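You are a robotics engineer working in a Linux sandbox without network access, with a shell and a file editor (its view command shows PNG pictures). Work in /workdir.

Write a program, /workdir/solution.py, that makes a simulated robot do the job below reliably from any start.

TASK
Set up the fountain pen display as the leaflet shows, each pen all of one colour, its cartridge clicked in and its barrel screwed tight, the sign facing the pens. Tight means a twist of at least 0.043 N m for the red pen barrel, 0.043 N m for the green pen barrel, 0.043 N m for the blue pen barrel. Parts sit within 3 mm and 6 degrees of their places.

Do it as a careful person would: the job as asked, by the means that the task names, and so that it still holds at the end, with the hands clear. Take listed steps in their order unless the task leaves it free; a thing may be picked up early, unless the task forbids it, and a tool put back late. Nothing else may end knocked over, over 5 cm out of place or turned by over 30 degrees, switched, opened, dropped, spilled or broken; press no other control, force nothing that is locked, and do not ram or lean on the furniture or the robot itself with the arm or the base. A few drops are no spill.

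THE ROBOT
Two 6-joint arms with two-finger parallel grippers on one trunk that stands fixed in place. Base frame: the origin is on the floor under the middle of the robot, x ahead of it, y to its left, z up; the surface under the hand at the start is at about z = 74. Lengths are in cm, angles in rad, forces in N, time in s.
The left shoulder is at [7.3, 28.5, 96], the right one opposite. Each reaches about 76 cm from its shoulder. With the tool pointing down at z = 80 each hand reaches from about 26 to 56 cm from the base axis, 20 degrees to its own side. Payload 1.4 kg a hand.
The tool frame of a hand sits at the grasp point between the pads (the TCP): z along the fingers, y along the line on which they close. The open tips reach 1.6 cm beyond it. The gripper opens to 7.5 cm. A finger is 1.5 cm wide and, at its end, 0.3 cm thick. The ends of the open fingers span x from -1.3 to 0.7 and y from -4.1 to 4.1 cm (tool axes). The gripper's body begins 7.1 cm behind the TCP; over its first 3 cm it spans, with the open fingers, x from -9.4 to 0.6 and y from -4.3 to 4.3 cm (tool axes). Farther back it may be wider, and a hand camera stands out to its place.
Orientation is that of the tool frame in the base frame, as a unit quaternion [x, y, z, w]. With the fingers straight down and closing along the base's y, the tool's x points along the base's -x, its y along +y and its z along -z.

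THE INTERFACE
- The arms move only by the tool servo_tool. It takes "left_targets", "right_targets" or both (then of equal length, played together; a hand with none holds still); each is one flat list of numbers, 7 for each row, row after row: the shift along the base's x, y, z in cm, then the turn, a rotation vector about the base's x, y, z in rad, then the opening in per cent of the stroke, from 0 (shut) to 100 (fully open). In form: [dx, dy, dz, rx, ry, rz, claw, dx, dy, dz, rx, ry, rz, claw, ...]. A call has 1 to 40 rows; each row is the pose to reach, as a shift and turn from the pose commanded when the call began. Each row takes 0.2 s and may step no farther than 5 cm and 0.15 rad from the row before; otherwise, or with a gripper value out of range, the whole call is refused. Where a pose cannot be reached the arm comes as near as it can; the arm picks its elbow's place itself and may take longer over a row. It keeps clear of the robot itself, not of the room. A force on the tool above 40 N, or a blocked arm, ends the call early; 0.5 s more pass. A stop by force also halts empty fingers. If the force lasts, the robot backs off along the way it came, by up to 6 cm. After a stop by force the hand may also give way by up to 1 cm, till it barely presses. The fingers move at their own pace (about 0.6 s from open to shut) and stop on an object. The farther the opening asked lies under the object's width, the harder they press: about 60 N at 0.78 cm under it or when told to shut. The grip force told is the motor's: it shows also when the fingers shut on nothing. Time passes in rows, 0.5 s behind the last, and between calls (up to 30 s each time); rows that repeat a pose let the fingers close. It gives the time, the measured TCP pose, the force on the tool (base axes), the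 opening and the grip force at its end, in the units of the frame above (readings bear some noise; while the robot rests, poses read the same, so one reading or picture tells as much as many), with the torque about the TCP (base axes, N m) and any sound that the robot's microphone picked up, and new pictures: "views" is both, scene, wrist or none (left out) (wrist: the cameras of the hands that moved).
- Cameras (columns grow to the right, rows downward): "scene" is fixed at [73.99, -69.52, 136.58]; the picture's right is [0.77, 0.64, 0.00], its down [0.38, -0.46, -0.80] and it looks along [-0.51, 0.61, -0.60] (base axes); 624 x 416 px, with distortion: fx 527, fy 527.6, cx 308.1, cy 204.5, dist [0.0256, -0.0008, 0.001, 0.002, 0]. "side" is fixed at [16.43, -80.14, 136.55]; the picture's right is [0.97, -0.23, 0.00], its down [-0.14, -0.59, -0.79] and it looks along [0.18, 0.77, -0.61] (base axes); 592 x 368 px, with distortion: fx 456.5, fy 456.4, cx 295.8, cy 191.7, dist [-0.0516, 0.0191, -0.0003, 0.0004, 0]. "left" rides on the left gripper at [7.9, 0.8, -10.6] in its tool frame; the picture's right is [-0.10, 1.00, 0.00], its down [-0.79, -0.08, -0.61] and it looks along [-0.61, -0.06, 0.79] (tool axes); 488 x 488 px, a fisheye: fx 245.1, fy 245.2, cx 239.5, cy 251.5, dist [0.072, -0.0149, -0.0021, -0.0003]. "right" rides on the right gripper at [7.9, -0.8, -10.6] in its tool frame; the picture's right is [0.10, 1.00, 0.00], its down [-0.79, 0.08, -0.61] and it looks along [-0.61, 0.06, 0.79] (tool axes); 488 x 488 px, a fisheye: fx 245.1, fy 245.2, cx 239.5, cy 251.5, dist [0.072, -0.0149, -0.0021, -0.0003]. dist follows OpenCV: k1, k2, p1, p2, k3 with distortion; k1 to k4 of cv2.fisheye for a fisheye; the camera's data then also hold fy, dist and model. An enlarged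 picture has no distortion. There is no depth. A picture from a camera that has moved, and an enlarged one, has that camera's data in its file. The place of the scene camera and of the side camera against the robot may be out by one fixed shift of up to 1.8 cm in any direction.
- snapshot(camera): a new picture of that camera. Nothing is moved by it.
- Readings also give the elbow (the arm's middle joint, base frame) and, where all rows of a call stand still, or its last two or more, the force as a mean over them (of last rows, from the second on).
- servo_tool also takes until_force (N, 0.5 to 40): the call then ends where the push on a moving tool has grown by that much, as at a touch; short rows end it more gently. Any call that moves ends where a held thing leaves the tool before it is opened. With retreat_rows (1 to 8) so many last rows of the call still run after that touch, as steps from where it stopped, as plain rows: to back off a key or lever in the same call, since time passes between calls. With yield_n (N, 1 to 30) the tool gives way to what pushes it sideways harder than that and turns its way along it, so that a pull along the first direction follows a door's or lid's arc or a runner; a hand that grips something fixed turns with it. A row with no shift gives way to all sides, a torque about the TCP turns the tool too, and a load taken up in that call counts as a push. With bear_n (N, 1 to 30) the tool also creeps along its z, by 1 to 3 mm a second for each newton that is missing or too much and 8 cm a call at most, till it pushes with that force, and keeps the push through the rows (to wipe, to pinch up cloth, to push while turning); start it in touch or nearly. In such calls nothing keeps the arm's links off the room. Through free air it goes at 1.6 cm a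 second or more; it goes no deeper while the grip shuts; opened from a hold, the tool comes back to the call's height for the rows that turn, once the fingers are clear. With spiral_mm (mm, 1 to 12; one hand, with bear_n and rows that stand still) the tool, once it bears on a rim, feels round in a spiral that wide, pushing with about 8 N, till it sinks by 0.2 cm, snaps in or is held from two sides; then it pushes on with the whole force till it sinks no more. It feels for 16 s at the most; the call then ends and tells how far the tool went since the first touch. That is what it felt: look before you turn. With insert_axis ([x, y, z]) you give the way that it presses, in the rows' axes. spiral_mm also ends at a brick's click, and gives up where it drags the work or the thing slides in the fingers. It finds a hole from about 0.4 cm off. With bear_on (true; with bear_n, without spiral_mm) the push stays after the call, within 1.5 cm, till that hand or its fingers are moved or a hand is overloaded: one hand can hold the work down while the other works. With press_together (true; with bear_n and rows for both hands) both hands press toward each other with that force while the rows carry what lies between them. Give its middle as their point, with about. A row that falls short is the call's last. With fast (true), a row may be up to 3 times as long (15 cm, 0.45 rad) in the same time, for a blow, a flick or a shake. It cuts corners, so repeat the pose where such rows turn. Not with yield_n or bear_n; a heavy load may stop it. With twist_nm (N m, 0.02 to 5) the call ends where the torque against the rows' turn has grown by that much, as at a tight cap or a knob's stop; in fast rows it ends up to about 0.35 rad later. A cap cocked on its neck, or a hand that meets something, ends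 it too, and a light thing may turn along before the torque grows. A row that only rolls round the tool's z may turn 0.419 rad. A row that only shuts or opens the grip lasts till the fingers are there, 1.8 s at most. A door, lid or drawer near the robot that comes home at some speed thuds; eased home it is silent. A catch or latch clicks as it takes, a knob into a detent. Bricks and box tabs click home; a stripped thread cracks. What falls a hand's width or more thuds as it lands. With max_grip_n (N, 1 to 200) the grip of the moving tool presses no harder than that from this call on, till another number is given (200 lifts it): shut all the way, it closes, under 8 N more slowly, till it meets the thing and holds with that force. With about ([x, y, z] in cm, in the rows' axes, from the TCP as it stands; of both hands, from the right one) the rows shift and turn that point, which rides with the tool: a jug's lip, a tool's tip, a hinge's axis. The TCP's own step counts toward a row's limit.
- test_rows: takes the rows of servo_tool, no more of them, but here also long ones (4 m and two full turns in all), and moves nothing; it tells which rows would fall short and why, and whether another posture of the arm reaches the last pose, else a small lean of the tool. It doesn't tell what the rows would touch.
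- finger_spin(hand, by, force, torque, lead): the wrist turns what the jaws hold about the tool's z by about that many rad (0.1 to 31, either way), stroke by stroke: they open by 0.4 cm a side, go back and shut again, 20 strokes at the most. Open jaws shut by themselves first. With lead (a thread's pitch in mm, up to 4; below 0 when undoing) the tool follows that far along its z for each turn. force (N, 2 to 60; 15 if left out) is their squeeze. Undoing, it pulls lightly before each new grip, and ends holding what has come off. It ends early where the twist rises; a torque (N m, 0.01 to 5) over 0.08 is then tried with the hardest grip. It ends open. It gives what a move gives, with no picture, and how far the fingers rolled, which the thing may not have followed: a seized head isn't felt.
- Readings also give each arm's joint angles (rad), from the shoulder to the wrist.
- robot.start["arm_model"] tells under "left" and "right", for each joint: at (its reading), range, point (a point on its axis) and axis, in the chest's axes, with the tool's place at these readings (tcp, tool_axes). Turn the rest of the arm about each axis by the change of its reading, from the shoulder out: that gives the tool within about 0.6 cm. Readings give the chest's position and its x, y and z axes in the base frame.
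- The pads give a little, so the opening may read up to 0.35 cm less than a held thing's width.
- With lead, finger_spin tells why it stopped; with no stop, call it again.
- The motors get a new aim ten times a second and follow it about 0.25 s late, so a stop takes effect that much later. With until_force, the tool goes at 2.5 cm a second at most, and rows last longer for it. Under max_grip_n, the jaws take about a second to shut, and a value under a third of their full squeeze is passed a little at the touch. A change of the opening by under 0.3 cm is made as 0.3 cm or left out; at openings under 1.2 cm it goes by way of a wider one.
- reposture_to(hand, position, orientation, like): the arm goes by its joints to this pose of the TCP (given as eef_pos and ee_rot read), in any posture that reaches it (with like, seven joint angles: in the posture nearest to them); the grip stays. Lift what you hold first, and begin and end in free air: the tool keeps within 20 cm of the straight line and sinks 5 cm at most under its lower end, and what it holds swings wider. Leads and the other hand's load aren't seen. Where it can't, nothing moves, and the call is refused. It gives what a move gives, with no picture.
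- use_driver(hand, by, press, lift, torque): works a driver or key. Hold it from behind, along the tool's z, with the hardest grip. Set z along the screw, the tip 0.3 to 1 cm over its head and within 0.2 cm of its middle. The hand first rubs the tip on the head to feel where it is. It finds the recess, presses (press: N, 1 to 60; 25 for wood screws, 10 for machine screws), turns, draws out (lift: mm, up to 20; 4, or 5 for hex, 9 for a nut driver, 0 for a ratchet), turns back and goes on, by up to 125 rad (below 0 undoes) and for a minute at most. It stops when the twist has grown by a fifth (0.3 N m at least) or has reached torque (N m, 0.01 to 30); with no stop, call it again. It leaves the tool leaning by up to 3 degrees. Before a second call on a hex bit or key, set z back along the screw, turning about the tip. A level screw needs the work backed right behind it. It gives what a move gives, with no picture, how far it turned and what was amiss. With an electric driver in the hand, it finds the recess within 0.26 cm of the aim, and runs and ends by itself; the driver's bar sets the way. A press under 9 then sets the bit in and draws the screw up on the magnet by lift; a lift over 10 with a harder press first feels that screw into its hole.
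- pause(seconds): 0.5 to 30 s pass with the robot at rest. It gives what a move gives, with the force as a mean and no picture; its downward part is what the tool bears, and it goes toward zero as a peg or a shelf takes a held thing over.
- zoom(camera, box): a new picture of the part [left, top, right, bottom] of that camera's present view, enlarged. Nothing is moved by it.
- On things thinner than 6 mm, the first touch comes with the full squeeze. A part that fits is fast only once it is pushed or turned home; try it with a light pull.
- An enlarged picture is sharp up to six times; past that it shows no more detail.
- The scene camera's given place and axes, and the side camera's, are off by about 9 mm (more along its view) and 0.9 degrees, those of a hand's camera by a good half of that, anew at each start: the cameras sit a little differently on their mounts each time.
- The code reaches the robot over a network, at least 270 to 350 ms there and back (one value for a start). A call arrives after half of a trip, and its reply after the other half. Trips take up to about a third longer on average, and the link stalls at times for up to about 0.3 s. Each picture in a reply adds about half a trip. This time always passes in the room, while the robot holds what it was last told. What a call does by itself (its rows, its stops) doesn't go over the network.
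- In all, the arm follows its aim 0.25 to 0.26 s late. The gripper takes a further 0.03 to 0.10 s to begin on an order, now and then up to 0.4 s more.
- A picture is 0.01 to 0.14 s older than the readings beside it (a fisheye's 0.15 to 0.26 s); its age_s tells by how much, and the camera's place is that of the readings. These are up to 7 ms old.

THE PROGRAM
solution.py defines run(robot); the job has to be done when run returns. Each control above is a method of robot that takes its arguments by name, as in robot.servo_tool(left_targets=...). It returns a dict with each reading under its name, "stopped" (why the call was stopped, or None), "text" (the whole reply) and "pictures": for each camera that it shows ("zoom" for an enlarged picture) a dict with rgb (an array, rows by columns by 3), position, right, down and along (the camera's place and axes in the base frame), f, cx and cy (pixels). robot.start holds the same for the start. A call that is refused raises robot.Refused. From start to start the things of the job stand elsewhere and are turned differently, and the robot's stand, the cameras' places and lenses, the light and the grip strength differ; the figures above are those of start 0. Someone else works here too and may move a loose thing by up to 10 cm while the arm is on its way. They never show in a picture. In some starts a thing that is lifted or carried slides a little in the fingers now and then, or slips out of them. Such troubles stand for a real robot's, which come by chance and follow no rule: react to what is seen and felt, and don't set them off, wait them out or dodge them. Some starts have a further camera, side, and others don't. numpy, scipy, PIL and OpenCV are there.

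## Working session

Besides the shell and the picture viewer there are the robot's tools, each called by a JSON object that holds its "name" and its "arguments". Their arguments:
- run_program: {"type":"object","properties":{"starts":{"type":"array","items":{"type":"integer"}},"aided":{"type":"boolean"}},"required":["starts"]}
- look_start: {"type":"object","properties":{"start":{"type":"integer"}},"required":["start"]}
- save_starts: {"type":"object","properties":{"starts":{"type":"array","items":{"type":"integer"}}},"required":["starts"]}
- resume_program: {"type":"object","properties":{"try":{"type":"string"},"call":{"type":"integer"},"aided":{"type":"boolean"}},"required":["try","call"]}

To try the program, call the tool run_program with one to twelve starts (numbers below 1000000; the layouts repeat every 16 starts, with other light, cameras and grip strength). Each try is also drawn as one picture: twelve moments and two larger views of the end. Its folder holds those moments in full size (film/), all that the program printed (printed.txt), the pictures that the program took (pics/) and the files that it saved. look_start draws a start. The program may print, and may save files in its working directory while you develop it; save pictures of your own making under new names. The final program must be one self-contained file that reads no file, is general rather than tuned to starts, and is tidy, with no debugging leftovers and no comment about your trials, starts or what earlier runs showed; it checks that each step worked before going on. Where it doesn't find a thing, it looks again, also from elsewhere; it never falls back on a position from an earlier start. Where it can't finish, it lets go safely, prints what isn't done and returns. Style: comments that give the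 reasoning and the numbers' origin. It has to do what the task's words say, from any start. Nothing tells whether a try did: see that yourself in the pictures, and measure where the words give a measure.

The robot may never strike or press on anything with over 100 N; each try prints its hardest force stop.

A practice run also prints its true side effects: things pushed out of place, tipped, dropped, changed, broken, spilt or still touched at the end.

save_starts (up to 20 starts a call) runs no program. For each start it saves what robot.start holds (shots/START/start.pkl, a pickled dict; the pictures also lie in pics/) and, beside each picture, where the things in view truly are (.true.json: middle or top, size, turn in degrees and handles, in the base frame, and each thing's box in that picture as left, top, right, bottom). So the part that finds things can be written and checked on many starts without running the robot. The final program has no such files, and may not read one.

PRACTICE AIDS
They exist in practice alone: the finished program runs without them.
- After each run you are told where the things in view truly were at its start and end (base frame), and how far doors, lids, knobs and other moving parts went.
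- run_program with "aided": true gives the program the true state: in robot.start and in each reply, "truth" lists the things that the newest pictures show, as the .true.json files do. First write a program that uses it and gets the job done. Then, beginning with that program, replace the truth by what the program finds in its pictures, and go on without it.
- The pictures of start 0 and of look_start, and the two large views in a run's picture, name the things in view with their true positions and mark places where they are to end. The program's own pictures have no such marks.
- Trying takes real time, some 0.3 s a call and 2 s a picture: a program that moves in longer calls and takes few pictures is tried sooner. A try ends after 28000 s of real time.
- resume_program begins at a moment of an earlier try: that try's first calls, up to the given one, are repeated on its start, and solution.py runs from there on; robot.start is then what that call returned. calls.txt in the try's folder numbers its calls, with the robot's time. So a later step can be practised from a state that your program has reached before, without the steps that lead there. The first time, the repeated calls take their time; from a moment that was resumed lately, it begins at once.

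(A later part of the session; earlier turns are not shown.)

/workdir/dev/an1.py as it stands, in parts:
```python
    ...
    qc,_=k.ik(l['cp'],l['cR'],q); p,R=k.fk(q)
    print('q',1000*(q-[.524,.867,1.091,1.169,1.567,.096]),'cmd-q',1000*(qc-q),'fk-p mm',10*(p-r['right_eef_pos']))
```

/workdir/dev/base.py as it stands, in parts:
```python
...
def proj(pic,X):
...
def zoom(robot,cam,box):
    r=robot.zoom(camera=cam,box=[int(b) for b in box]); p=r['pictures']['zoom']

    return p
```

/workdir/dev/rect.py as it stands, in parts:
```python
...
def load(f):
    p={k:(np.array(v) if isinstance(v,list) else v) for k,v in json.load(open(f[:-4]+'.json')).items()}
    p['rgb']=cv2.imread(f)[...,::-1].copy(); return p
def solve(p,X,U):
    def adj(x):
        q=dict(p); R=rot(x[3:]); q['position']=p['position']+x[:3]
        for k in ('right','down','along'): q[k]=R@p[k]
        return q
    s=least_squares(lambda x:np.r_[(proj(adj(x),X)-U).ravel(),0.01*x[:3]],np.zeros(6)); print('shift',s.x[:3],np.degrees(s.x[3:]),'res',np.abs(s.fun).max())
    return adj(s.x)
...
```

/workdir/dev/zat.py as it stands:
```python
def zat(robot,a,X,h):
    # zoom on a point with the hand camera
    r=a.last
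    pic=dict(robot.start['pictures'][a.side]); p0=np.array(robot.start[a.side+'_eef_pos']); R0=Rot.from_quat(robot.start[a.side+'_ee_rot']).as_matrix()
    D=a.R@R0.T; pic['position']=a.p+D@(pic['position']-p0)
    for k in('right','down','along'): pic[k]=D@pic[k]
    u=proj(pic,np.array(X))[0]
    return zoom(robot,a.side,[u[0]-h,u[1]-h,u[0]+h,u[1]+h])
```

View /workdir/dev/a.png

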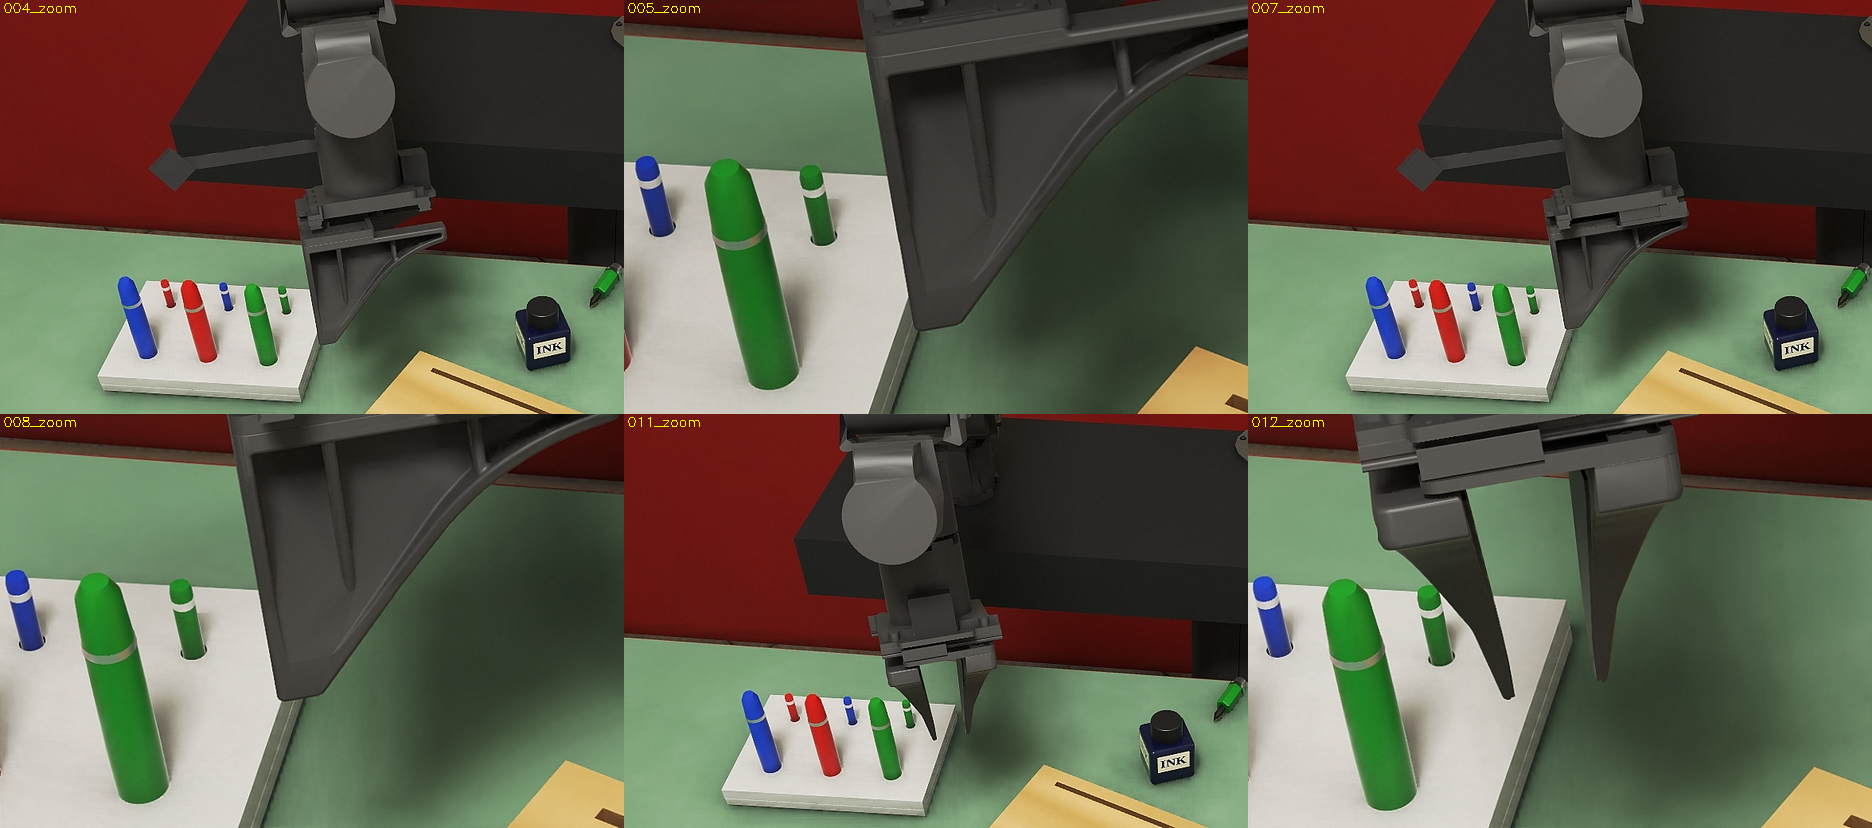

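```bash
cd /workdir; cat > dev/an4.py <<'EOF'
import sys; sys.path.insert(0,'dev')
from rect import *
P='runs/006_start32/'
log=pickle.load(open(P+'log.pkl','rb'))
def grid(p,o,ex,ey,x0,x1,y0,y1,ppc):
    xs=np.arange(x0*ppc,x1*ppc+1)/ppc; ys=np.arange(y0*ppc,y1*ppc+1)/ppc
    x,y=np.meshgrid(xs,ys); X=o+np.outer(x.ravel(),ex)+np.outer(y.ravel(),ey)
    u=proj(p,X).astype(np.float32).reshape(*x.shape,2); im=cv2.remap(p['rgb'],u[...,0],u[...,1],cv2.INTER_CUBIC)
    im=(255*(im/255.)**0.6).astype(np.uint8)
    for i in range(x0,x1+1):
        for j in range(y0,y1+1): cv2.circle(im,(int((i-x0)*ppc),int((j-y0)*ppc)),1,(255,255,0),-1)
        if ppc>40 or i%2==0: cv2.putText(im,str(i),(int((i-x0)*ppc)-6,12),0,.4,(255,255,0))
    for j in range(y0,y1+1): cv2.putText(im,str(j),(2,int((j-y0)*ppc)+4),0,.4,(255,255,0))
    return im
import glob
fs=sorted(glob.glob(P+'pics/*zoom.png'))
def tool(l):
    r=l['r']; return np.array(r['right_eef_pos']),Rot.from_quat(r['right_ee_rot']).as_matrix()
p,R=tool(log[2]); 
a=grid(load(fs[3]),p,R[:,0],R[:,2],-8,4,-8,4,60); b=grid(load(fs[2]),p,R[:,0],R[:,2],-13,13,-26,4,24)
p,R=tool(log[3]); c=grid(load(fs[5]),p,R[:,1],R[:,2],-5,5,-8,4,60)
cv2.imwrite('dev/a.png',np.hstack([a,b,c])[...,::-1])
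EOF
python3 dev/an4.py
```

```text
(no output)
```

View /workdir/dev/a.png

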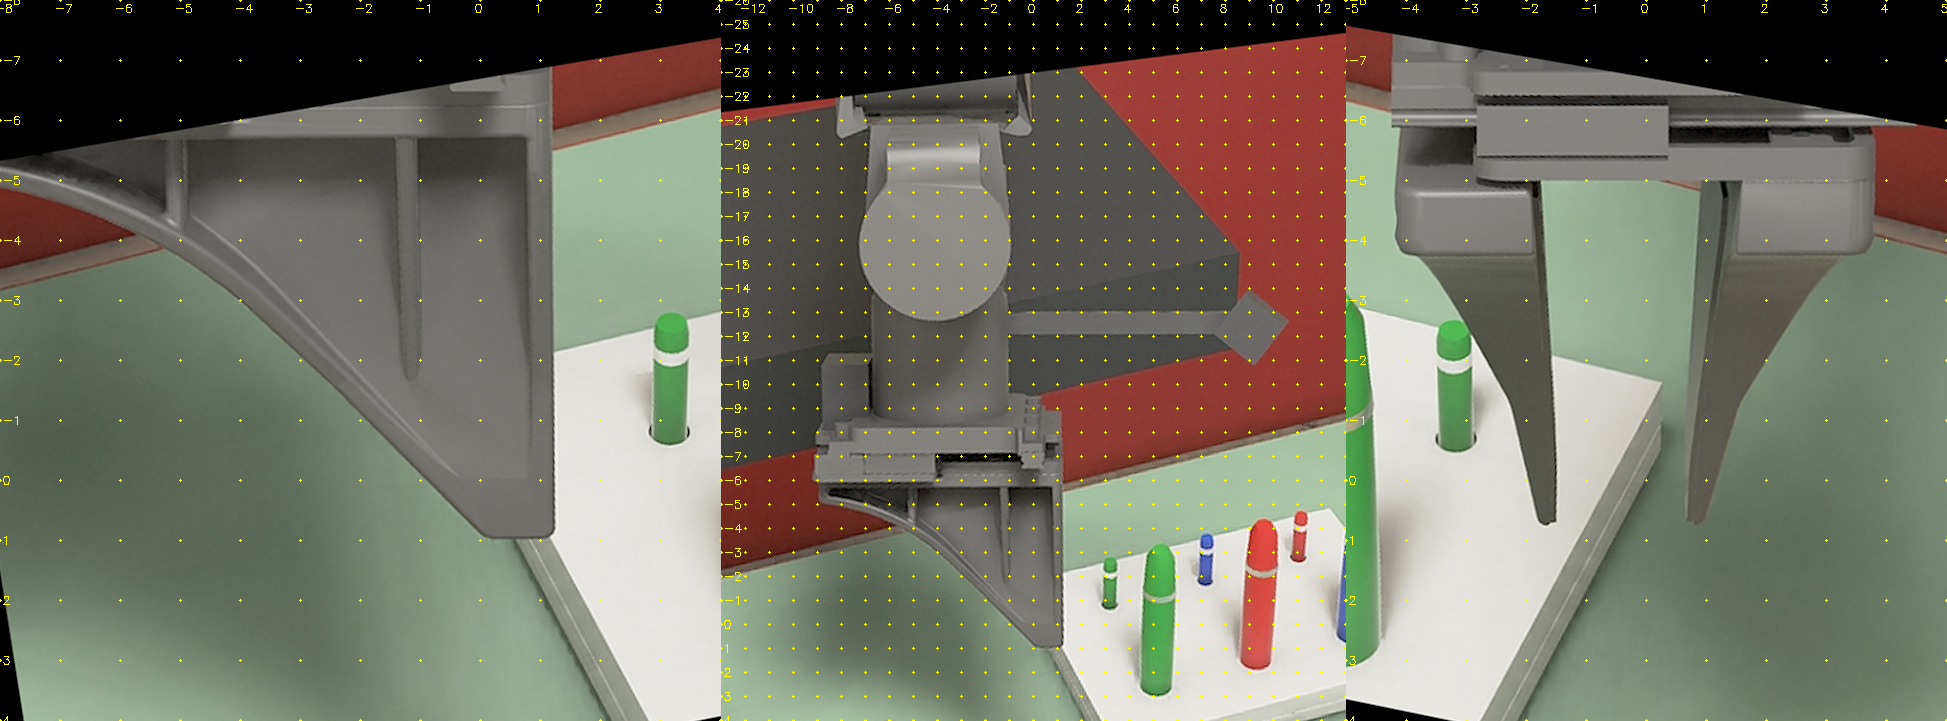

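```bash
cd /workdir; mkdir -p src
cat > src/10_geom.py <<'EOF'
import itertools
import math

import cv2
import numpy as np
from scipy.spatial.transform import Rotation

# ----------------------------------------------------------------------------------------------
# Geometry. Lengths in cm; a pose is a 4 x 4 matrix that maps a thing's own frame into another.
# ----------------------------------------------------------------------------------------------

EX, EY, EZ = np.eye(3)
DEG = math.pi / 180


def unit(v):
    v = np.asarray(v, float)
    return v / np.maximum(np.linalg.norm(v, axis=-1, keepdims=True), 1e-12)


def norm(v):
    return float(np.linalg.norm(v))


def wrap(angle, period=2 * math.pi):
    return (angle + period / 2) % period - period / 2


def rot(v):
    return cv2.Rodrigues(np.asarray(v, float))[0]


def rotvec(R):
    return Rotation.from_matrix(R[:3, :3]).as_rotvec()


def pose(R=None, p=(0, 0, 0)):
    T = np.eye(4)
    if R is not None:
        T[:3, :3] = R
    T[:3, 3] = p
    return T


def shift(x=0.0, y=0.0, z=0.0):
    return pose(None, (x, y, z))


def turn(v):
    return pose(rot(v))


def upright(x, y, z, yaw):
    return pose(rot(EZ * yaw), (x, y, z))


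def inv(T):
    return pose(T[:3, :3].T, -T[:3, :3].T @ T[:3, 3])


def apply(T, points):
    return np.asarray(points, float) @ T[:3, :3].T + T[:3, 3]


def yaw_of(T):
    return math.atan2(T[1, 0], T[0, 0])


def lean_of(T):
    """Angle between a pose's z and the vertical."""
    return math.acos(np.clip(T[2, 2], -1, 1))


def swing(a, b):
    """The shortest rotation that takes direction a to direction b."""
    axis = np.cross(a, b)
    return rot(unit(axis) * math.atan2(norm(axis), np.dot(a, b)))


def nudge(T, step):
    """T shifted by step[:3] and turned by step[3:], both along its own axes."""
    return T @ pose(rot(step[3:]), step[:3])


def gap_between(A, B):
    """The step that nudges pose A onto pose B."""
    D = inv(A) @ B
    return np.r_[D[:3, 3], rotvec(D)]


def blend(A, B, part):
    return nudge(A, gap_between(A, B) * part)


def box_corners(low, high):
    return np.array(list(itertools.product(*zip(low, high))), float)

EOF
cat > src/30_vision.py <<'EOF'
# ----------------------------------------------------------------------------------------------
# Pictures, and fitting a known outline to one.
# ----------------------------------------------------------------------------------------------


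class View:
    """One picture with its lens. `told` is the camera's pose as the robot reports it."""

    def __init__(self, picture):
        self.rgb = np.asarray(picture["rgb"], np.float32)
        self.size = np.array(self.rgb.shape[1::-1])
        axes = np.array([picture["right"], picture["down"], picture["along"]], float).T
        self.told = pose(Rotation.from_matrix(axes).as_matrix(), picture["position"])
        self.f = np.array([picture["f"], picture.get("fy", picture["f"])], float)
        self.centre = np.array([picture["cx"], picture["cy"]], float)
        self.dist = None if picture.get("dist") is None else np.asarray(picture["dist"], float)
        self.fisheye = picture.get("model") == "fisheye"
        self.hidden = np.zeros(self.rgb.shape[:2], np.uint8)
        self._blurred = {}

    def pixels(self, points):
        """Points in the camera's frame -> pixels."""
        P = np.asarray(points, float)
        if self.fisheye:
            r = np.maximum(np.hypot(P[..., 0], P[..., 1]), 1e-9)
            t = np.arctan2(r, P[..., 2])
            bent = t * np.polyval(np.r_[self.dist[3::-1], 1], t * t)
            return P[..., :2] * (bent / r)[..., None] * self.f + self.centre
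        u = P[..., :2] / np.maximum(P[..., 2:], 0.05)
        if self.dist is not None:
            k1, k2, p1, p2 = self.dist[:4]
            x, y = u[..., 0], u[..., 1]
            r2 = np.minimum(x * x + y * y, 2.0)
            s = 1 + k1 * r2 + k2 * r2 * r2
            u = np.stack([x * s + 2 * p1 * x * y + p2 * (r2 + 2 * x * x),
                          y * s + p1 * (r2 + 2 * y * y) + 2 * p2 * x * y], -1)
        return u * self.f + self.centre

    def blurred(self, sigma):
        if sigma not in self._blurred:
            self._blurred[sigma] = cv2.GaussianBlur(self.rgb, (0, 0), sigma)
        return self._blurred[sigma]

    def sample(self, uv, sigma=0.7):
        uv = np.asarray(uv, np.float32)
        grid = uv.reshape(len(uv), -1, 2)
        found = cv2.remap(self.blurred(sigma), grid[..., 0], grid[..., 1], cv2.INTER_LINEAR,
                          borderMode=cv2.BORDER_REPLICATE)
        return found.reshape(uv.shape[:-1] + (3,))

    def shows(self, uv, hidden=None):
        """Which pixels lie in the picture and are not behind something known."""
        hidden = self.hidden if hidden is None else hidden
        inside = np.all((uv > 2) & (uv < self.size - 3), axis=-1)
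        if self.fisheye:
            inside &= np.linalg.norm(uv - self.centre, axis=-1) < 0.55 * self.size[0]
        at = np.clip(uv, 0, self.size - 1).astype(int)
        return inside & (hidden[at[..., 1], at[..., 0]] == 0)

    def mask(self, solids, margin, onto=None):
        """Mark what convex solids (corner lists in the camera's frame) cover, plus a margin."""
        out = np.zeros_like(self.hidden) if onto is None else onto.copy()
        for corners in solids:
            corners = corners[corners[:, 2] > 0.5]
            if len(corners) < 3:
                continue
            hull = cv2.convexHull(np.clip(self.pixels(corners), -9999, 9999).astype(np.int32))
            cv2.fillConvexPoly(out, hull, 1)
            rim = margin * self.f[0] / np.linalg.norm(corners, axis=1).mean()
            cv2.polylines(out, [hull], True, 1, int(min(2 * rim + 2, 200)))
        return out


# How the colour changes when an edge is crossed outward; ANY accepts every change.
ANY = np.zeros(3)
LIGHTER = unit([1, 1, 1])
DARKER = -LIGHTER


def edge_rows(points, along, outward, change, weight=1.0):
    """An outline is an array with one row per sample: place, tangent, outward, change, weight."""
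    rows = np.zeros((len(points), 13))
    rows[:, :3], rows[:, 3:6], rows[:, 6:9] = points, along, outward
    rows[:, 9:12], rows[:, 12] = change, weight
    return rows


def line_edge(a, b, outward, change, step, weight=1.0):
    a, b = np.asarray(a, float), np.asarray(b, float)
    n = max(2, round(norm(b - a) / step))
    part = (np.arange(n) + 1) / (n + 1)
    return edge_rows(a + np.outer(part, b - a), unit(b - a), outward, change, weight)


def polygon_edge(corners, change, step, weight=1.0):
    """A level polygon, its corners counter-clockwise."""
    corners = np.asarray(corners, float)
    return np.vstack([line_edge(a, b, unit(np.cross(b - a, EZ)), change, step, weight)
                      for a, b in zip(corners, np.roll(corners, -1, axis=0))])


def circle_edge(centre, radius, change, n, weight=1.0, start=0.0, span=2 * math.pi):
    a = start + span * (np.arange(n) + 0.5) / n
    out = np.c_[np.cos(a), np.sin(a), np.zeros(n)]
    return edge_rows(np.asarray(centre, float) + radius * out, np.cross(EZ, out), out, change, weight)


def rectangle(x, y, z, half_x, half_y):
    return np.array([[x - half_x, y - half_y, z], [x + half_x, y - half_y, z],
                     [x + half_x, y + half_y, z], [x - half_x, y + half_y, z]])


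def ring_points(x, y, z, radius, n, start=0.0):
    a = start + 2 * math.pi * np.arange(n) / n
    return np.c_[x + radius * np.cos(a), y + radius * np.sin(a), np.full(n, float(z))]


def find_edges(view, uv, normal, change, reach):
    """Along each normal, the two likeliest edges: their offsets (pixels) and strengths."""
    step = 1.0 if reach <= 14 else 2.0 if reach <= 40 else 3.0
    s = np.arange(-math.ceil(reach / step) - 2, math.ceil(reach / step) + 3) * step
    line = uv[:, None] + s[None, :, None] * normal[:, None]
    side = np.c_[-normal[:, 1], normal[:, 0]][:, None] * 1.3 * step
    profile = sum(view.sample(line + k * side, 0.7 * step) for k in (-1, 0, 1)) / 3
    signed = np.any(change != 0, axis=1)[:, None]

    def slope(values):
        g = values[:, 2:] - values[:, :-2]
        return np.where(signed, np.einsum("nsc,nc->ns", g, change), np.linalg.norm(g, axis=2))

    # Ratios of brightness rank the edges, as they stay the same in shadow. Plain differences
    # place them, as the lens blurs those evenly.
    ratio, plain = slope(np.log(profile + 14)), slope(profile)
    rank = np.where(np.abs(ratio) > 0, ratio, 0)[:, 1:-1]
    peak = (rank >= ratio[:, :-2]) & (rank > ratio[:, 2:]) & (rank > 0.035)
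    score = np.where(peak, np.minimum(rank, 0.3) + 0.1 * rank, 0) * np.exp(-0.5 * (s[2:-2] / reach) ** 2)
    offsets, strengths, row = [], [], np.arange(len(uv))
    for _ in range(2):
        k = score.argmax(axis=1)
        strengths.append(np.where(score[row, k] > 0, rank[row, k], 0))
        score[row, k] = 0
        near = np.clip(k[:, None] + np.arange(3), 1, plain.shape[1] - 2)
        j = near[row, np.take_along_axis(np.abs(plain), near, 1).argmax(axis=1)]
        a, b, c = (np.abs(plain[row, j + d]) for d in (-1, 0, 1))
        offsets.append(s[j + 1] + step * np.clip(0.5 * (c - a) / np.maximum(2 * b - a - c, 1e-6), -1, 1))
    return np.array(offsets).T, np.array(strengths).T


class Fit:
    """A thing's pose in a camera's frame, with how well the picture bears it out."""

    def __init__(self, T, spread, agree=0.0, count=0, info=None):
        self.T, self.agree, self.count = T, agree, count
        self.info = np.zeros((6, 6)) if info is None else info
        self.sigma = np.sqrt(np.diag(np.linalg.inv(self.info + np.diag(np.asarray(spread, float) ** -2))))


def fit_outline(view, outline, guess, spread, reaches, blockers=None, prior=None):
    """Move `guess` till the outline lies on the picture's edges.

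    outline(eye) gives the edges seen from a point of the thing's frame. `spread` tells how far
    the pose may lie from `prior` (else the guess), along and about its own axes. `reaches` are
    the search distances in cm, wide to narrow. `blockers` are solids in the thing's frame.
    """
    T, prior = guess.copy(), guess if prior is None else prior
    stiffness = np.diag(np.asarray(spread, float) ** -2)
    result = Fit(T, spread)
    for reach_cm in reaches:
        edges = outline(inv(T)[:3, 3])
        hidden = view.mask([apply(T, b) for b in blockers], 0.1, view.hidden) if blockers else view.hidden
        P = apply(T, edges[:, :3])
        uv = view.pixels(P)
        tangent = view.pixels(apply(T, edges[:, :3] + 0.01 * edges[:, 3:6])) - uv
        outward = view.pixels(apply(T, edges[:, :3] + 0.01 * edges[:, 6:9])) - uv
        normal = unit(np.c_[-tangent[:, 1], tangent[:, 0]])
        normal *= np.where((normal * outward).sum(axis=1) < 0, -1, 1)[:, None]
        seen = view.shows(uv, hidden) & (P[:, 2] > 1)
        if seen.sum() < 8:
            return Fit(T, spread)
        edges, uv, normal = edges[seen], uv[seen], normal[seen]
        per_cm = view.f[0] / np.median(np.linalg.norm(P[seen], axis=1))
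        reach = max(2.0, reach_cm * per_cm)
        offsets, strengths = find_edges(view, uv, normal, edges[:, 9:12], reach)
        strengths *= view.shows(uv[:, None] + offsets[..., None] * normal[:, None], hidden)
        row = np.arange(len(uv))
        for part in (0.5, 0.3, 0.2, 0.13, 0.13):
            scale = max(0.45, part * reach)
            now = view.pixels(apply(T, edges[:, :3]))
            miss = offsets - ((now - uv) * normal).sum(axis=1)[:, None]
            trust = np.minimum(strengths / 0.15, 1) / (1 + (miss / (1.5 * scale)) ** 2) ** 2
            best = trust.argmax(axis=1)
            miss, trust = miss[row, best], trust[row, best]
            J = np.array([((view.pixels(apply(nudge(T, 1e-4 * e), edges[:, :3])) - now) * normal).sum(axis=1)
                          for e in np.eye(6)]).T / 1e-4
            # Neighbouring samples share their errors, so each counts for a quarter.
            w = 0.25 * trust * edges[:, 12] / scale ** 2
            info = J.T @ (J * w[:, None])
            T = nudge(T, np.linalg.solve(info + stiffness, J.T @ (w * miss) + stiffness @ gap_between(T, prior)))
        good = (np.abs(miss) < max(1.2, 0.012 * per_cm)) & (strengths[row, best] > 0)
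        result = Fit(T, spread, float(np.average(good, weights=edges[:, 12])), int(good.sum()), info)
        result.debug = (uv, normal, offsets[row, best], good, miss, edges)
    return result

EOF
cat > dev/lib.py <<'EOF'
import glob,json,pickle,sys,os
for f in sorted(glob.glob('/workdir/src/[0-8]*.py')): exec(compile(open(f).read(),f,'exec'))
np.set_printoptions(precision=2,suppress=True,linewidth=170)
def loadpic(f):
    p={k:(np.array(v) if isinstance(v,list) else v) for k,v in json.load(open(f[:-4]+'.json')).items()}
    p['rgb']=cv2.imread(f)[...,::-1].copy(); return p
def draw(view,fits,sc=1.0,gamma=0.75):
    im=(255*(view.rgb/255)**gamma).astype(np.uint8)
    im[view.hidden>0]=im[view.hidden>0]*0.8+np.array([30,0,30])
    im=cv2.resize(im,None,fx=sc,fy=sc,interpolation=cv2.INTER_CUBIC)
    for f in fits:
        if not hasattr(f,'debug'): continue
        uv,n,off,good,miss,e=f.debug
        for u,g in zip(view.pixels(apply(f.T,e[:,:3])),good):
            cv2.circle(im,tuple(int(round(x)) for x in (u+.5)*sc-.5),1,(0,255,255) if g else (255,0,255),-1)
    return im
def sheet(ims,cols,out='/workdir/dev/a.png'):
    h=max(i.shape[0] for i in ims); w=max(i.shape[1] for i in ims); rows=(len(ims)+cols-1)//cols
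    M=np.zeros((rows*h,cols*w,3),np.uint8)
    for k,i in enumerate(ims): M[k//cols*h:k//cols*h+i.shape[0],k%cols*w:k%cols*w+i.shape[1]]=i
    cv2.imwrite(out,M[...,::-1])
def truth(s):
    T={}
    for f in glob.glob(f'/workdir/shots/{s}/pics/*.true.json'):
        for t in json.load(open(f))['things']: T[t['name']]=t
    return T
EOF
cat > dev/an5.py <<'EOF'
exec(open('/workdir/dev/lib.py').read())
sys.path.insert(0,'dev'); from kin import Kin
DOT={'red':(-.3,.6,.5),'green':(.9,0.1,.1),'blue':(.75,.45,-.5)}
def stand(eye):
    E=[polygon_edge(rectangle(0,0,0,12.5,5),ANY,0.6,0.6),polygon_edge(rectangle(-3.4,3.6,0,7.05,.23),LIGHTER,0.6),polygon_edge(rectangle(8.85,-1.2,0,2.05,2.05),ANY,0.4,.6)]
    for x,c in zip((-9.2,-3.4,2.4),DOT):
        E+=[polygon_edge(ring_points(x,-2,0,.75,6,math.pi/6),LIGHTER,.18),circle_edge((x,-4,0.01),.5,unit(DOT[c]),12,.5)]
    return np.vstack(E)
def fingers(gap):
    out=[]
    for s in(-1,1):
        g=gap/2
        out.append(np.array([[x,s*(g+y),z] for x,y,z in [(.62,0,1.6),(-.5,0,1.6),(.62,.3,1.6),(-.5,.3,1.6),(.62,.8,-.6),(-2.7,.8,-.6),(-2.7,0,-.6),(.62,2.3,-3.2),(-5.5,2.3,-3.2),(-5.5,0,-3.2),(.62,0,-6),(.62,2.3,-6)]]))
        out.append(box_corners((-9.5,s*g,-4.4),(.62,s*(g+2.3),-7)))
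    out.append(box_corners((-9.5,-4.4,-5.5),(.62,4.4,-9)))
    return out
ims=[]; ALL={}
for s in (0,16,32):
    P=f'runs/006_start{s}/'; log=[l for l in pickle.load(open(P+'log.pkl','rb')) if l.get('pic')]
    fs=[f for f in sorted(glob.glob(P+'pics/*zoom.png'))[6:] if loadpic(f)['f']<400]
    S=upright(44.3,-6.9,78,69*DEG); print('start',s)
    for l,f in zip(log,fs):
        v=View(loadpic(f)); sd=l['side']; r=l['r']
        tool=pose(Rotation.from_quat(r[sd+'_ee_rot']).as_matrix(),r[sd+'_eef_pos'])
        v.hidden=v.mask([apply(inv(v.told)@tool,c) for c in fingers(7.5)],.5)
        fit=fit_outline(v,stand,inv(v.told)@S,[3,3,3,.1,.1,.1],[2,2,1.2,.7,.4,.2,.1,.1])
        cam=S@inv(fit.T); true=cam@inv(v.told)@tool
        print(sd[0],np.array(r[sd+'_joint angles'])[[0,1,3,4,5,6]],'agree %.2f'%fit.agree,fit.count,'dp',true[:3,3]-tool[:3,3],'dR tool',gap_between(tool,true)[3:]/DEG,'sig',np.round(fit.sigma[:3]*10,2))
        ALL.setdefault((s,sd),[]).append((np.array(r[sd+'_joint angles'])[[0,1,3,4,5,6]],tool,v.told,fit.T,fit.agree,l))
        if s==0: ims.append(draw(v,[fit]))
pickle.dump(ALL,open('dev/cal.pkl','wb'))
sheet(ims[:8],4)
EOF
python3 dev/an5.py
```

```text
start 0
r [0.56 0.75 1.3  1.08 1.57 0.13] agree 0.99 228 dp [-0.17 -0.77  0.25] dR tool [ 0.78  3.51 -1.19] sig [0.12 0.15 0.36]
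r [0.48 0.68 1.45 1.02 1.57 1.08] agree 1.00 220 dp [ 0.01  0.08 -0.03] dR tool [ 3.84  1.03 -1.4 ] sig [0.21 0.17 0.26]
r [ 0.65  0.72  1.38  1.05  1.57 -0.82] agree 0.96 197 dp [ 0.09 -1.51  0.1 ] dR tool [-2.42  2.8  -1.17] sig [0.09 0.13 0.34]
r [0.54 0.81 0.99 1.33 1.57 0.1 ] agree 1.00 287 dp [-0.27 -0.65  0.22] dR tool [ 0.3   3.68 -1.57] sig [0.14 0.12 0.44]
r [0.49 0.43 1.88 0.32 1.59 0.05] agree 0.99 257 dp [-0.49 -0.49 -0.98] dR tool [ 0.47  3.94 -1.55] sig [0.09 0.11 0.22]
r [ 0.41  0.47  1.78  0.5   1.21 -0.73] agree 1.00 293 dp [-0.37 -0.89 -0.81] dR tool [-2.31  3.05  0.01] sig [0.13 0.08 0.13]
r [0.56 0.49 1.76 0.55 1.98 0.84] agree 0.99 284 dp [-0.07 -0.34 -0.69] dR tool [ 2.85  1.97 -2.83] sig [0.13 0.13 0.15]
r [ 0.81  1.16  0.82  1.45  2.17 -0.98] agree 0.96 169 dp [ 0.77 -1.31  0.71] dR tool [-2.29  1.72 -2.92] sig [0.17 0.14 0.64]
r [ 0.8   1.16  0.79  1.45  2.12 -0.87] agree 0.94 184 dp [ 0.47 -1.11  0.67] dR tool [-1.91  2.07 -3.12] sig [0.16 0.13 0.54]
r [ 0.78  1.02  0.99  1.47  2.1  -0.9 ] agree 0.91 140 dp [ 0.64 -0.98  0.79] dR tool [-2.06  1.99 -2.9 ] sig [0.24 0.32 1.2 ]
l [0.72 0.8  1.16 0.92 1.59 0.12] agree 1.00 240 dp [0.37 0.97 0.27] dR tool [-0.8   0.97  7.55] sig [0.14 0.26 0.32]
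l [0.72 0.8  1.16 0.92 1.59 0.12] agree 1.00 242 dp [0.37 0.97 0.27] dR tool [-0.81  0.97  7.55] sig [0.14 0.26 0.32]
l [0.64 0.62 1.54 0.73 1.58 1.77] agree 0.29 83 dp [ 0.74 -1.28  0.78] dR tool [-9.3  -1.45 -0.49] sig [0.41 0.21 0.67]
l [0.69 0.62 1.58 0.33 1.57 0.87] agree 0.21 55 dp [ 0.64  0.86 -1.53] dR tool [-0.47 -3.85 -0.54] sig [0.36 0.51 0.49]
l [0.58 0.76 1.32 0.6  1.15 0.17] agree 0.99 311 dp [ 0.18  0.84 -0.34] dR tool [-0.91  0.92  7.37] sig [0.11 0.17 0.21]
l [0.63 0.65 1.22 1.2  1.57 0.89] agree 0.26 76 dp [ 0.82 -0.26 -0.14] dR tool [ 0.32  2.25 -0.41] sig [0.65 0.74 1.02]
start 16
r [0.56 0.75 1.29 1.08 1.57 0.13] agree 1.00 242 dp [ 0.67 -1.01  0.47] dR tool [ 0.86  2.9  -1.42] sig [0.12 0.13 0.39]
r [0.48 0.68 1.45 1.03 1.57 1.08] agree 1.00 237 dp [ 0.23 -0.83  0.29] dR tool [ 3.88  0.7  -1.7 ] sig [0.2  0.15 0.27]
r [ 0.65  0.72  1.38  1.06  1.57 -0.82] agree 0.99 210 dp [ 0.67 -0.81  0.34] dR tool [-2.61  2.37 -1.34] sig [0.08 0.12 0.3 ]
r [0.54 0.81 1.   1.33 1.57 0.09] agree 1.00 285 dp [ 0.55 -0.84  0.44] dR tool [ 0.32  3.2  -1.79] sig [0.13 0.11 0.42]
r [0.5  0.43 1.88 0.32 1.59 0.05] agree 0.99 254 dp [ 0.2  -0.75 -0.39] dR tool [ 0.38  3.62 -1.72] sig [0.09 0.09 0.21]
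r [ 0.41  0.47  1.79  0.49  1.21 -0.73] agree 1.00 299 dp [ 0.27 -0.59 -0.26] dR tool [-2.37  2.6  -0.11] sig [0.14 0.08 0.14]
r [0.56 0.49 1.75 0.55 1.97 0.84] agree 1.00 280 dp [ 0.2  -1.02 -0.11] dR tool [ 2.89  1.63 -3.04] sig [0.11 0.12 0.15]
r [ 0.81  1.16  0.82  1.45  2.17 -0.98] agree 0.97 179 dp [ 1.   -0.39  0.46] dR tool [-2.29  1.36 -3.17] sig [0.16 0.13 0.55]
r [ 0.8   1.16  0.8   1.45  2.12 -0.87] agree 0.97 195 dp [ 0.75 -0.21  0.49] dR tool [-1.88  1.7  -3.36] sig [0.15 0.12 0.47]
r [ 0.78  0.99  1.02  1.47  2.1  -0.9 ] agree 0.92 147 dp [ 0.91 -0.15  0.55] dR tool [-1.94  1.3  -3.11] sig [0.22 0.3  1.14]
l [0.72 0.81 1.15 0.92 1.6  0.12] agree 1.00 248 dp [0.55 0.67 0.07] dR tool [-0.52  1.23  7.13] sig [0.14 0.22 0.28]
l [0.72 0.81 1.15 0.92 1.6  0.1 ] agree 1.00 249 dp [0.56 0.65 0.06] dR tool [-0.55  1.24  7.14] sig [0.14 0.22 0.29]
l [0.64 0.63 1.53 0.73 1.58 1.74] agree 0.34 95 dp [ 0.99 -0.88  0.54] dR tool [-8.75 -0.8  -0.58] sig [0.39 0.2  0.63]
l [0.69 0.63 1.57 0.32 1.58 0.85] agree 0.26 70 dp [ 0.41  1.58 -1.12] dR tool [ 4.45 -2.49 -0.02] sig [0.32 0.92 0.85]
l [0.59 0.76 1.32 0.6  1.15 0.14] agree 0.99 306 dp [ 0.41  0.52 -0.33] dR tool [-0.66  1.32  6.84] sig [0.13 0.18 0.24]
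l [0.64 0.66 1.21 1.2  1.57 0.87] agree 0.29 93 dp [ 0.61  0.45 -0.69] dR tool [1.46 0.3  2.99] sig [0.58 0.57 0.72]
start 32
r [0.56 0.76 1.29 1.08 1.57 0.13] agree 1.00 239 dp [ 1.23 -0.78  0.13] dR tool [ 0.39  2.92 -0.89] sig [0.13 0.12 0.36]
r [0.48 0.68 1.45 1.03 1.57 1.08] agree 0.99 233 dp [ 0.92 -1.22 -0.03] dR tool [ 3.32  0.89 -1.17] sig [0.2  0.14 0.26]
r [ 0.65  0.72  1.38  1.06  1.57 -0.82] agree 0.99 206 dp [ 0.65 -0.33  0.  ] dR tool [-3.05  2.51 -0.83] sig [0.09 0.13 0.29]
r [0.54 0.8  1.01 1.32 1.57 0.1 ] agree 1.00 287 dp [ 1.18 -0.56  0.13] dR tool [-0.25  3.51 -1.18] sig [0.13 0.1  0.41]
r [0.49 0.42 1.89 0.32 1.59 0.05] agree 0.99 254 dp [ 0.82 -0.5  -0.39] dR tool [-0.11  3.75 -1.13] sig [0.09 0.08 0.21]
r [ 0.41  0.47  1.79  0.5   1.21 -0.74] agree 1.00 296 dp [ 0.44 -0.04 -0.18] dR tool [-2.82  2.68  0.39] sig [0.13 0.08 0.14]
r [0.56 0.49 1.75 0.56 1.97 0.84] agree 0.64 182 dp [ 0.7  -1.19 -0.04] dR tool [ 2.15  0.28 -2.93] sig [0.18 0.23 0.22]
r [ 0.81  1.16  0.84  1.46  2.17 -0.98] agree 0.96 170 dp [ 0.77 -0.29 -0.19] dR tool [-2.82  1.44 -2.66] sig [0.17 0.13 0.57]
r [ 0.8   1.17  0.79  1.45  2.14 -0.9 ] agree 0.97 198 dp [ 0.58 -0.04 -0.13] dR tool [-2.33  1.7  -2.82] sig [0.15 0.12 0.47]
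r [ 0.78  0.99  1.03  1.47  2.12 -0.94] agree 0.94 144 dp [ 0.76  0.02 -0.07] dR tool [-2.63  1.32 -2.64] sig [0.24 0.31 1.14]
l [0.72 0.81 1.14 0.92 1.59 0.12] agree 0.29 77 dp [ 1.65  0.71 -0.63] dR tool [5.73 4.8  3.  ] sig [0.24 0.48 0.67]
l [0.73 0.81 1.14 0.93 1.6  0.03] agree 0.27 74 dp [ 1.38  0.63 -0.91] dR tool [4.67 2.51 2.55] sig [0.26 0.67 0.99]
l [0.64 0.65 1.5  0.74 1.58 1.67] agree 0.28 83 dp [-0.21 -2.08 -1.04] dR tool [-0.21 -9.2   0.75] sig [0.4  0.32 0.7 ]
l [0.7  0.64 1.56 0.34 1.58 0.78] agree 0.28 82 dp [ 0.21  0.55 -0.05] dR tool [-2.97  5.82 -1.98] sig [0.28 0.31 0.36]
l [0.59 0.76 1.33 0.59 1.15 0.07] agree 0.99 292 dp [ 0.14 -0.2  -1.22] dR tool [-0.5   2.11  6.41] sig [0.12 0.18 0.23]
l [0.64 0.67 1.2  1.21 1.57 0.81] agree 0.32 89 dp [ 2.49 -0.85 -0.81] dR tool [-1.84  4.57  2.54] sig [0.53 0.5  0.79]
```

View /workdir/dev/a.png

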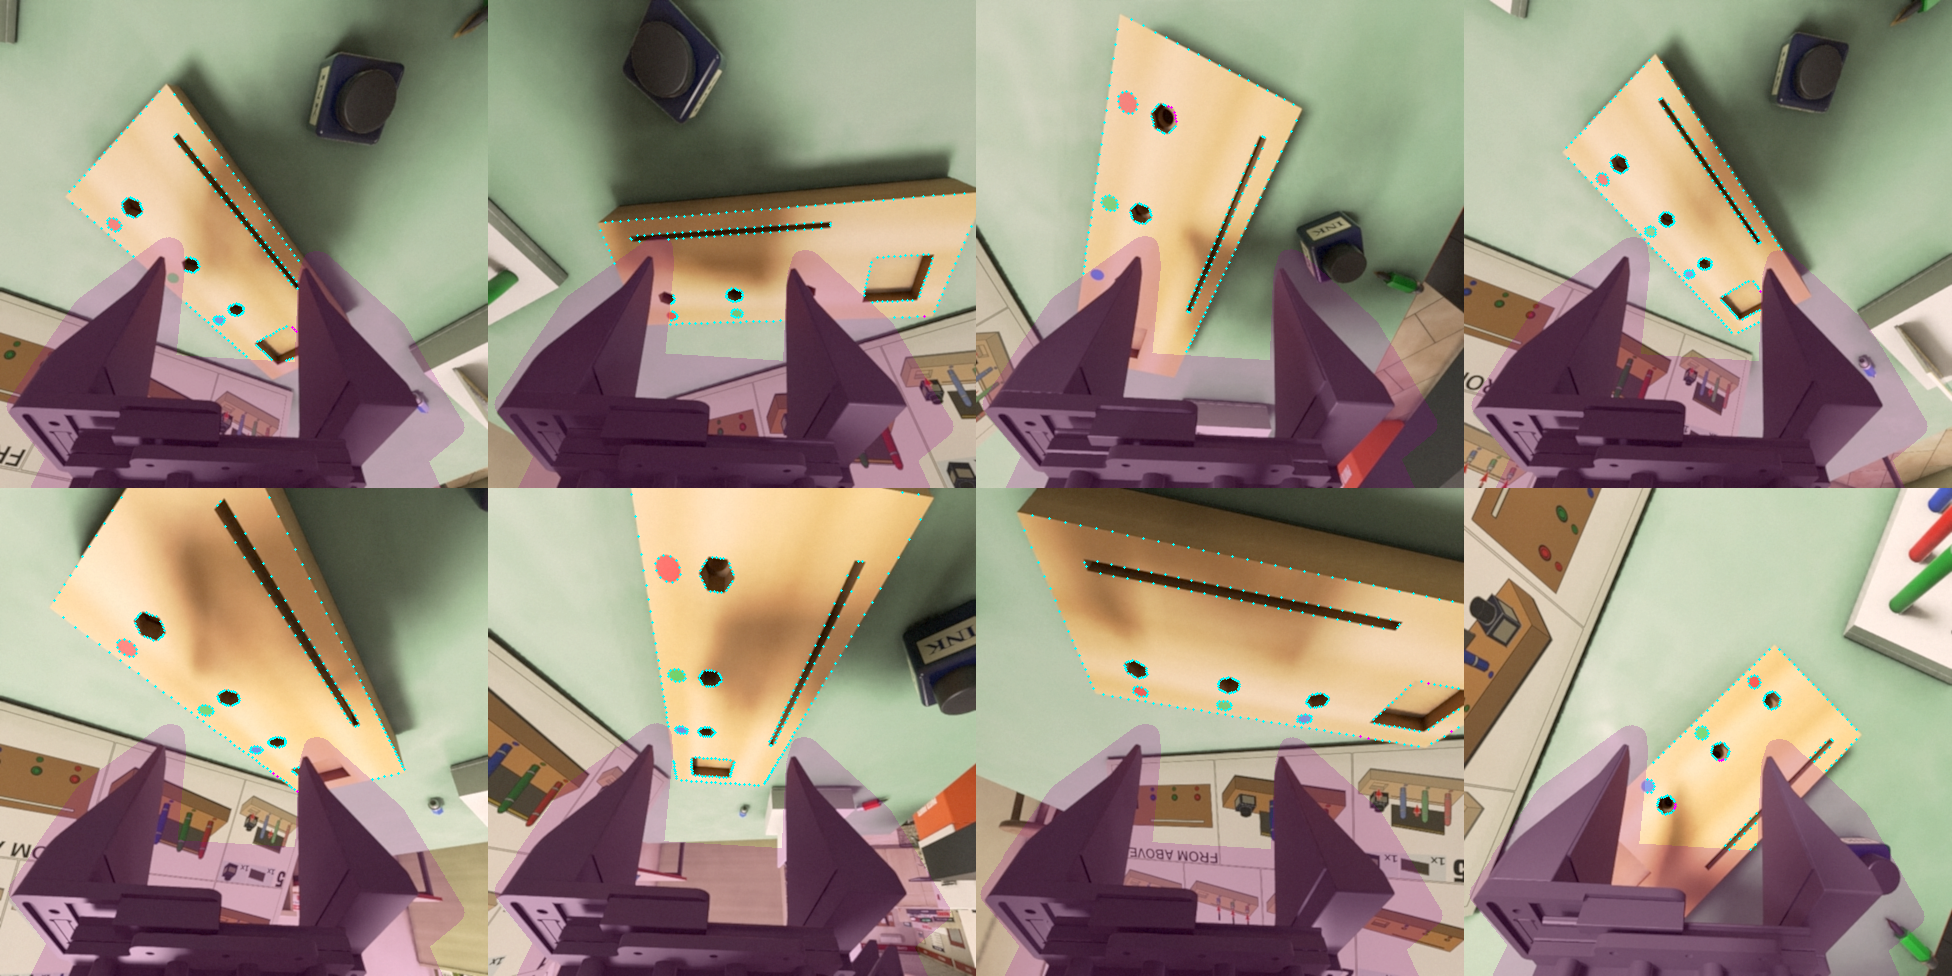

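```bash
cd /workdir; cat > dev/an6.py <<'EOF'
exec(open('/workdir/dev/lib.py').read())
sys.path.insert(0,'dev'); from kin import Kin
from scipy.optimize import least_squares
ALL=pickle.load(open('dev/cal.pkl','rb'))
print([l for l in ALL[0,'left'][1][5]['r']['text'].split('\n') if ':' not in l[:22]], ALL[0,'left'][1][5]['r']['stopped'])
st=pickle.load(open('shots/0/start.pkl','rb'))
for s in (0,16,32):
    k=Kin(st,'right'); D=[d for d in ALL[s,'right'] if d[4]>.9]
    Ms=np.array([inv(d[1])@d[2] for d in D]); print('told mount',Ms[:,:3,3].mean(0),Ms[:,:3,3].std(0), rotvec(Ms[0])/DEG)
    M=Ms[0]
    qs=[k.ik(d[1][:3,3],d[1][:3,:3],d[0])[0] for d in D]
    def res(x,mode):
        out=[]
        S=upright(44.3+x[12],-6.9+x[13],78,69*DEG+x[14])
        for q,d in zip(qs,D):
            p,R,Pj,A=k.fk(q,True)
            # gravity moment arms, hand about 1 kg at the wrist, links
            com=[(Pj[1]+Pj[2])/2,(Pj[2]+Pj[3])/2,Pj[4],Pj[5]+4*R[:,2]]; m=[1.4,1,.8,.8]; first=[1,2,3,5]
            g=np.array([sum(mm*9.8*np.cross(c-Pj[j],-EZ)@A[j]/100 for c,mm,f in zip(com,m,first) if j<=f) for j in range(6)])
            dq=x[:6].copy()
            if mode>0: dq[1:5]+=x[15:19]*g[1:5]
            p,R=k.fk(q+dq); cam=nudge(pose(R,p)@M,x[6:12])
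            e=gap_between(cam@inv(inv(M))@np.eye(4) if 0 else cam@inv(M), S@inv(d[3])@inv(M))
            out.append(np.r_[e[:3]/.03,e[3:]/.002])
        return np.r_[np.ravel(out),x[:6]/.1,x[6:9]/.5,x[9:12]/.01,x[12:14]/.05,x[14]/.01,x[15:]/.02]
    for mode in (0,1):
        r=least_squares(res,np.zeros(19),args=(mode,)); e=r.fun[:6*len(D)].reshape(-1,6)
        print(s,mode,'dq',r.x[:6]/DEG,'mount',r.x[6:9],r.x[9:12]/DEG,'sag mrad/Nm',r.x[15:]*1000,'rms mm',(e[:,:3]*.3).std(0),'deg',(e[:,3:]*.002/DEG).std(0))
    if s==0: print(np.c_[e[:,:3]*.3,e[:,3:]*.002/DEG])
EOF
python3 dev/an6.py
```

```text
['left hand out of reach, approached as far as the arm can: row 1 (row 1: the arm would meet the other arm; short by 0.0 cm and 0.105 rad)', "left joints allow a turn about the tool's z of: [0.0, -1.92]"] None
told mount [  7.97  -0.8  -10.67] [0.04 0.04 0.04] [-30.5  -27.58  81.16]
0 0 dq [-0.88  1.05 -1.13  3.8   0.38 -0.95] mount [ 0.45 -0.39 -0.42] [-0.22  0.05 -0.13] sag mrad/Nm [0. 0. 0. 0.] rms mm [1.15 1.29 0.71] deg [0.22 0.22 0.19]
0 1 dq [-0.92  3.31 -1.96  4.22  0.39 -1.58] mount [ 0.48 -0.44 -0.36] [-0.29  0.2  -0.03] sag mrad/Nm [ -2.15  -3.11  16.91 -21.14] rms mm [1.12 1.03 0.55] deg [0.32 0.22 0.17]
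[[-0.64 -1.66 -0.7   0.15  0.29  0.2 ]
 [ 0.92  0.33  0.11  0.74 -0.21 -0.07]
 [ 1.93 -0.25  0.    0.06  0.18  0.19]
 [-1.76  0.01 -0.52 -0.23  0.39 -0.26]
 [ 0.49  1.87  0.15 -0.12 -0.32 -0.03]
 [-0.56  1.6   0.45  0.31  0.03 -0.13]
 [-0.29 -0.24  0.16 -0.49 -0.05  0.25]
 [ 1.48 -1.19  1.22 -0.21 -0.26  0.13]
 [-1.25 -0.07 -0.27 -0.1  -0.03 -0.19]
 [-0.28 -0.38 -0.61 -0.12 -0.03 -0.08]]
told mount [  7.97  -0.83 -10.67] [0.06 0.01 0.03] [-30.69 -27.8   81.2 ]
16 0 dq [-0.84  0.92 -0.91  3.62  0.44 -1.2 ] mount [-0.14  0.18 -0.26] [-0.44 -0.09 -0.03] sag mrad/Nm [0. 0. 0. 0.] rms mm [1.04 1.33 0.78] deg [0.26 0.28 0.17]
16 1 dq [-0.87  3.31 -1.68  4.09  0.47 -1.89] mount [-0.1   0.12 -0.18] [-0.51  0.08  0.08] sag mrad/Nm [ -2.31  -3.68  18.59 -20.1 ] rms mm [1.09 1.11 0.65] deg [0.31 0.2  0.14]
told mount [  7.92  -0.74 -10.71] [0.05 0.06 0.03] [-30.61 -27.74  81.08]
32 0 dq [-0.86  1.25 -1.35  3.76  0.42 -0.61] mount [-0.31  0.46  0.29] [-0.42  0.34  0.36] sag mrad/Nm [0. 0. 0. 0.] rms mm [1.03 1.38 0.84] deg [0.22 0.28 0.16]
32 1 dq [-0.95  3.78 -2.31  4.37  0.38 -1.58] mount [-0.24  0.43  0.39] [-0.56  0.36  0.34] sag mrad/Nm [ -2.44  -3.27  18.37 -26.39] rms mm [1.14 1.2  0.64] deg [0.26 0.27 0.12]
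```

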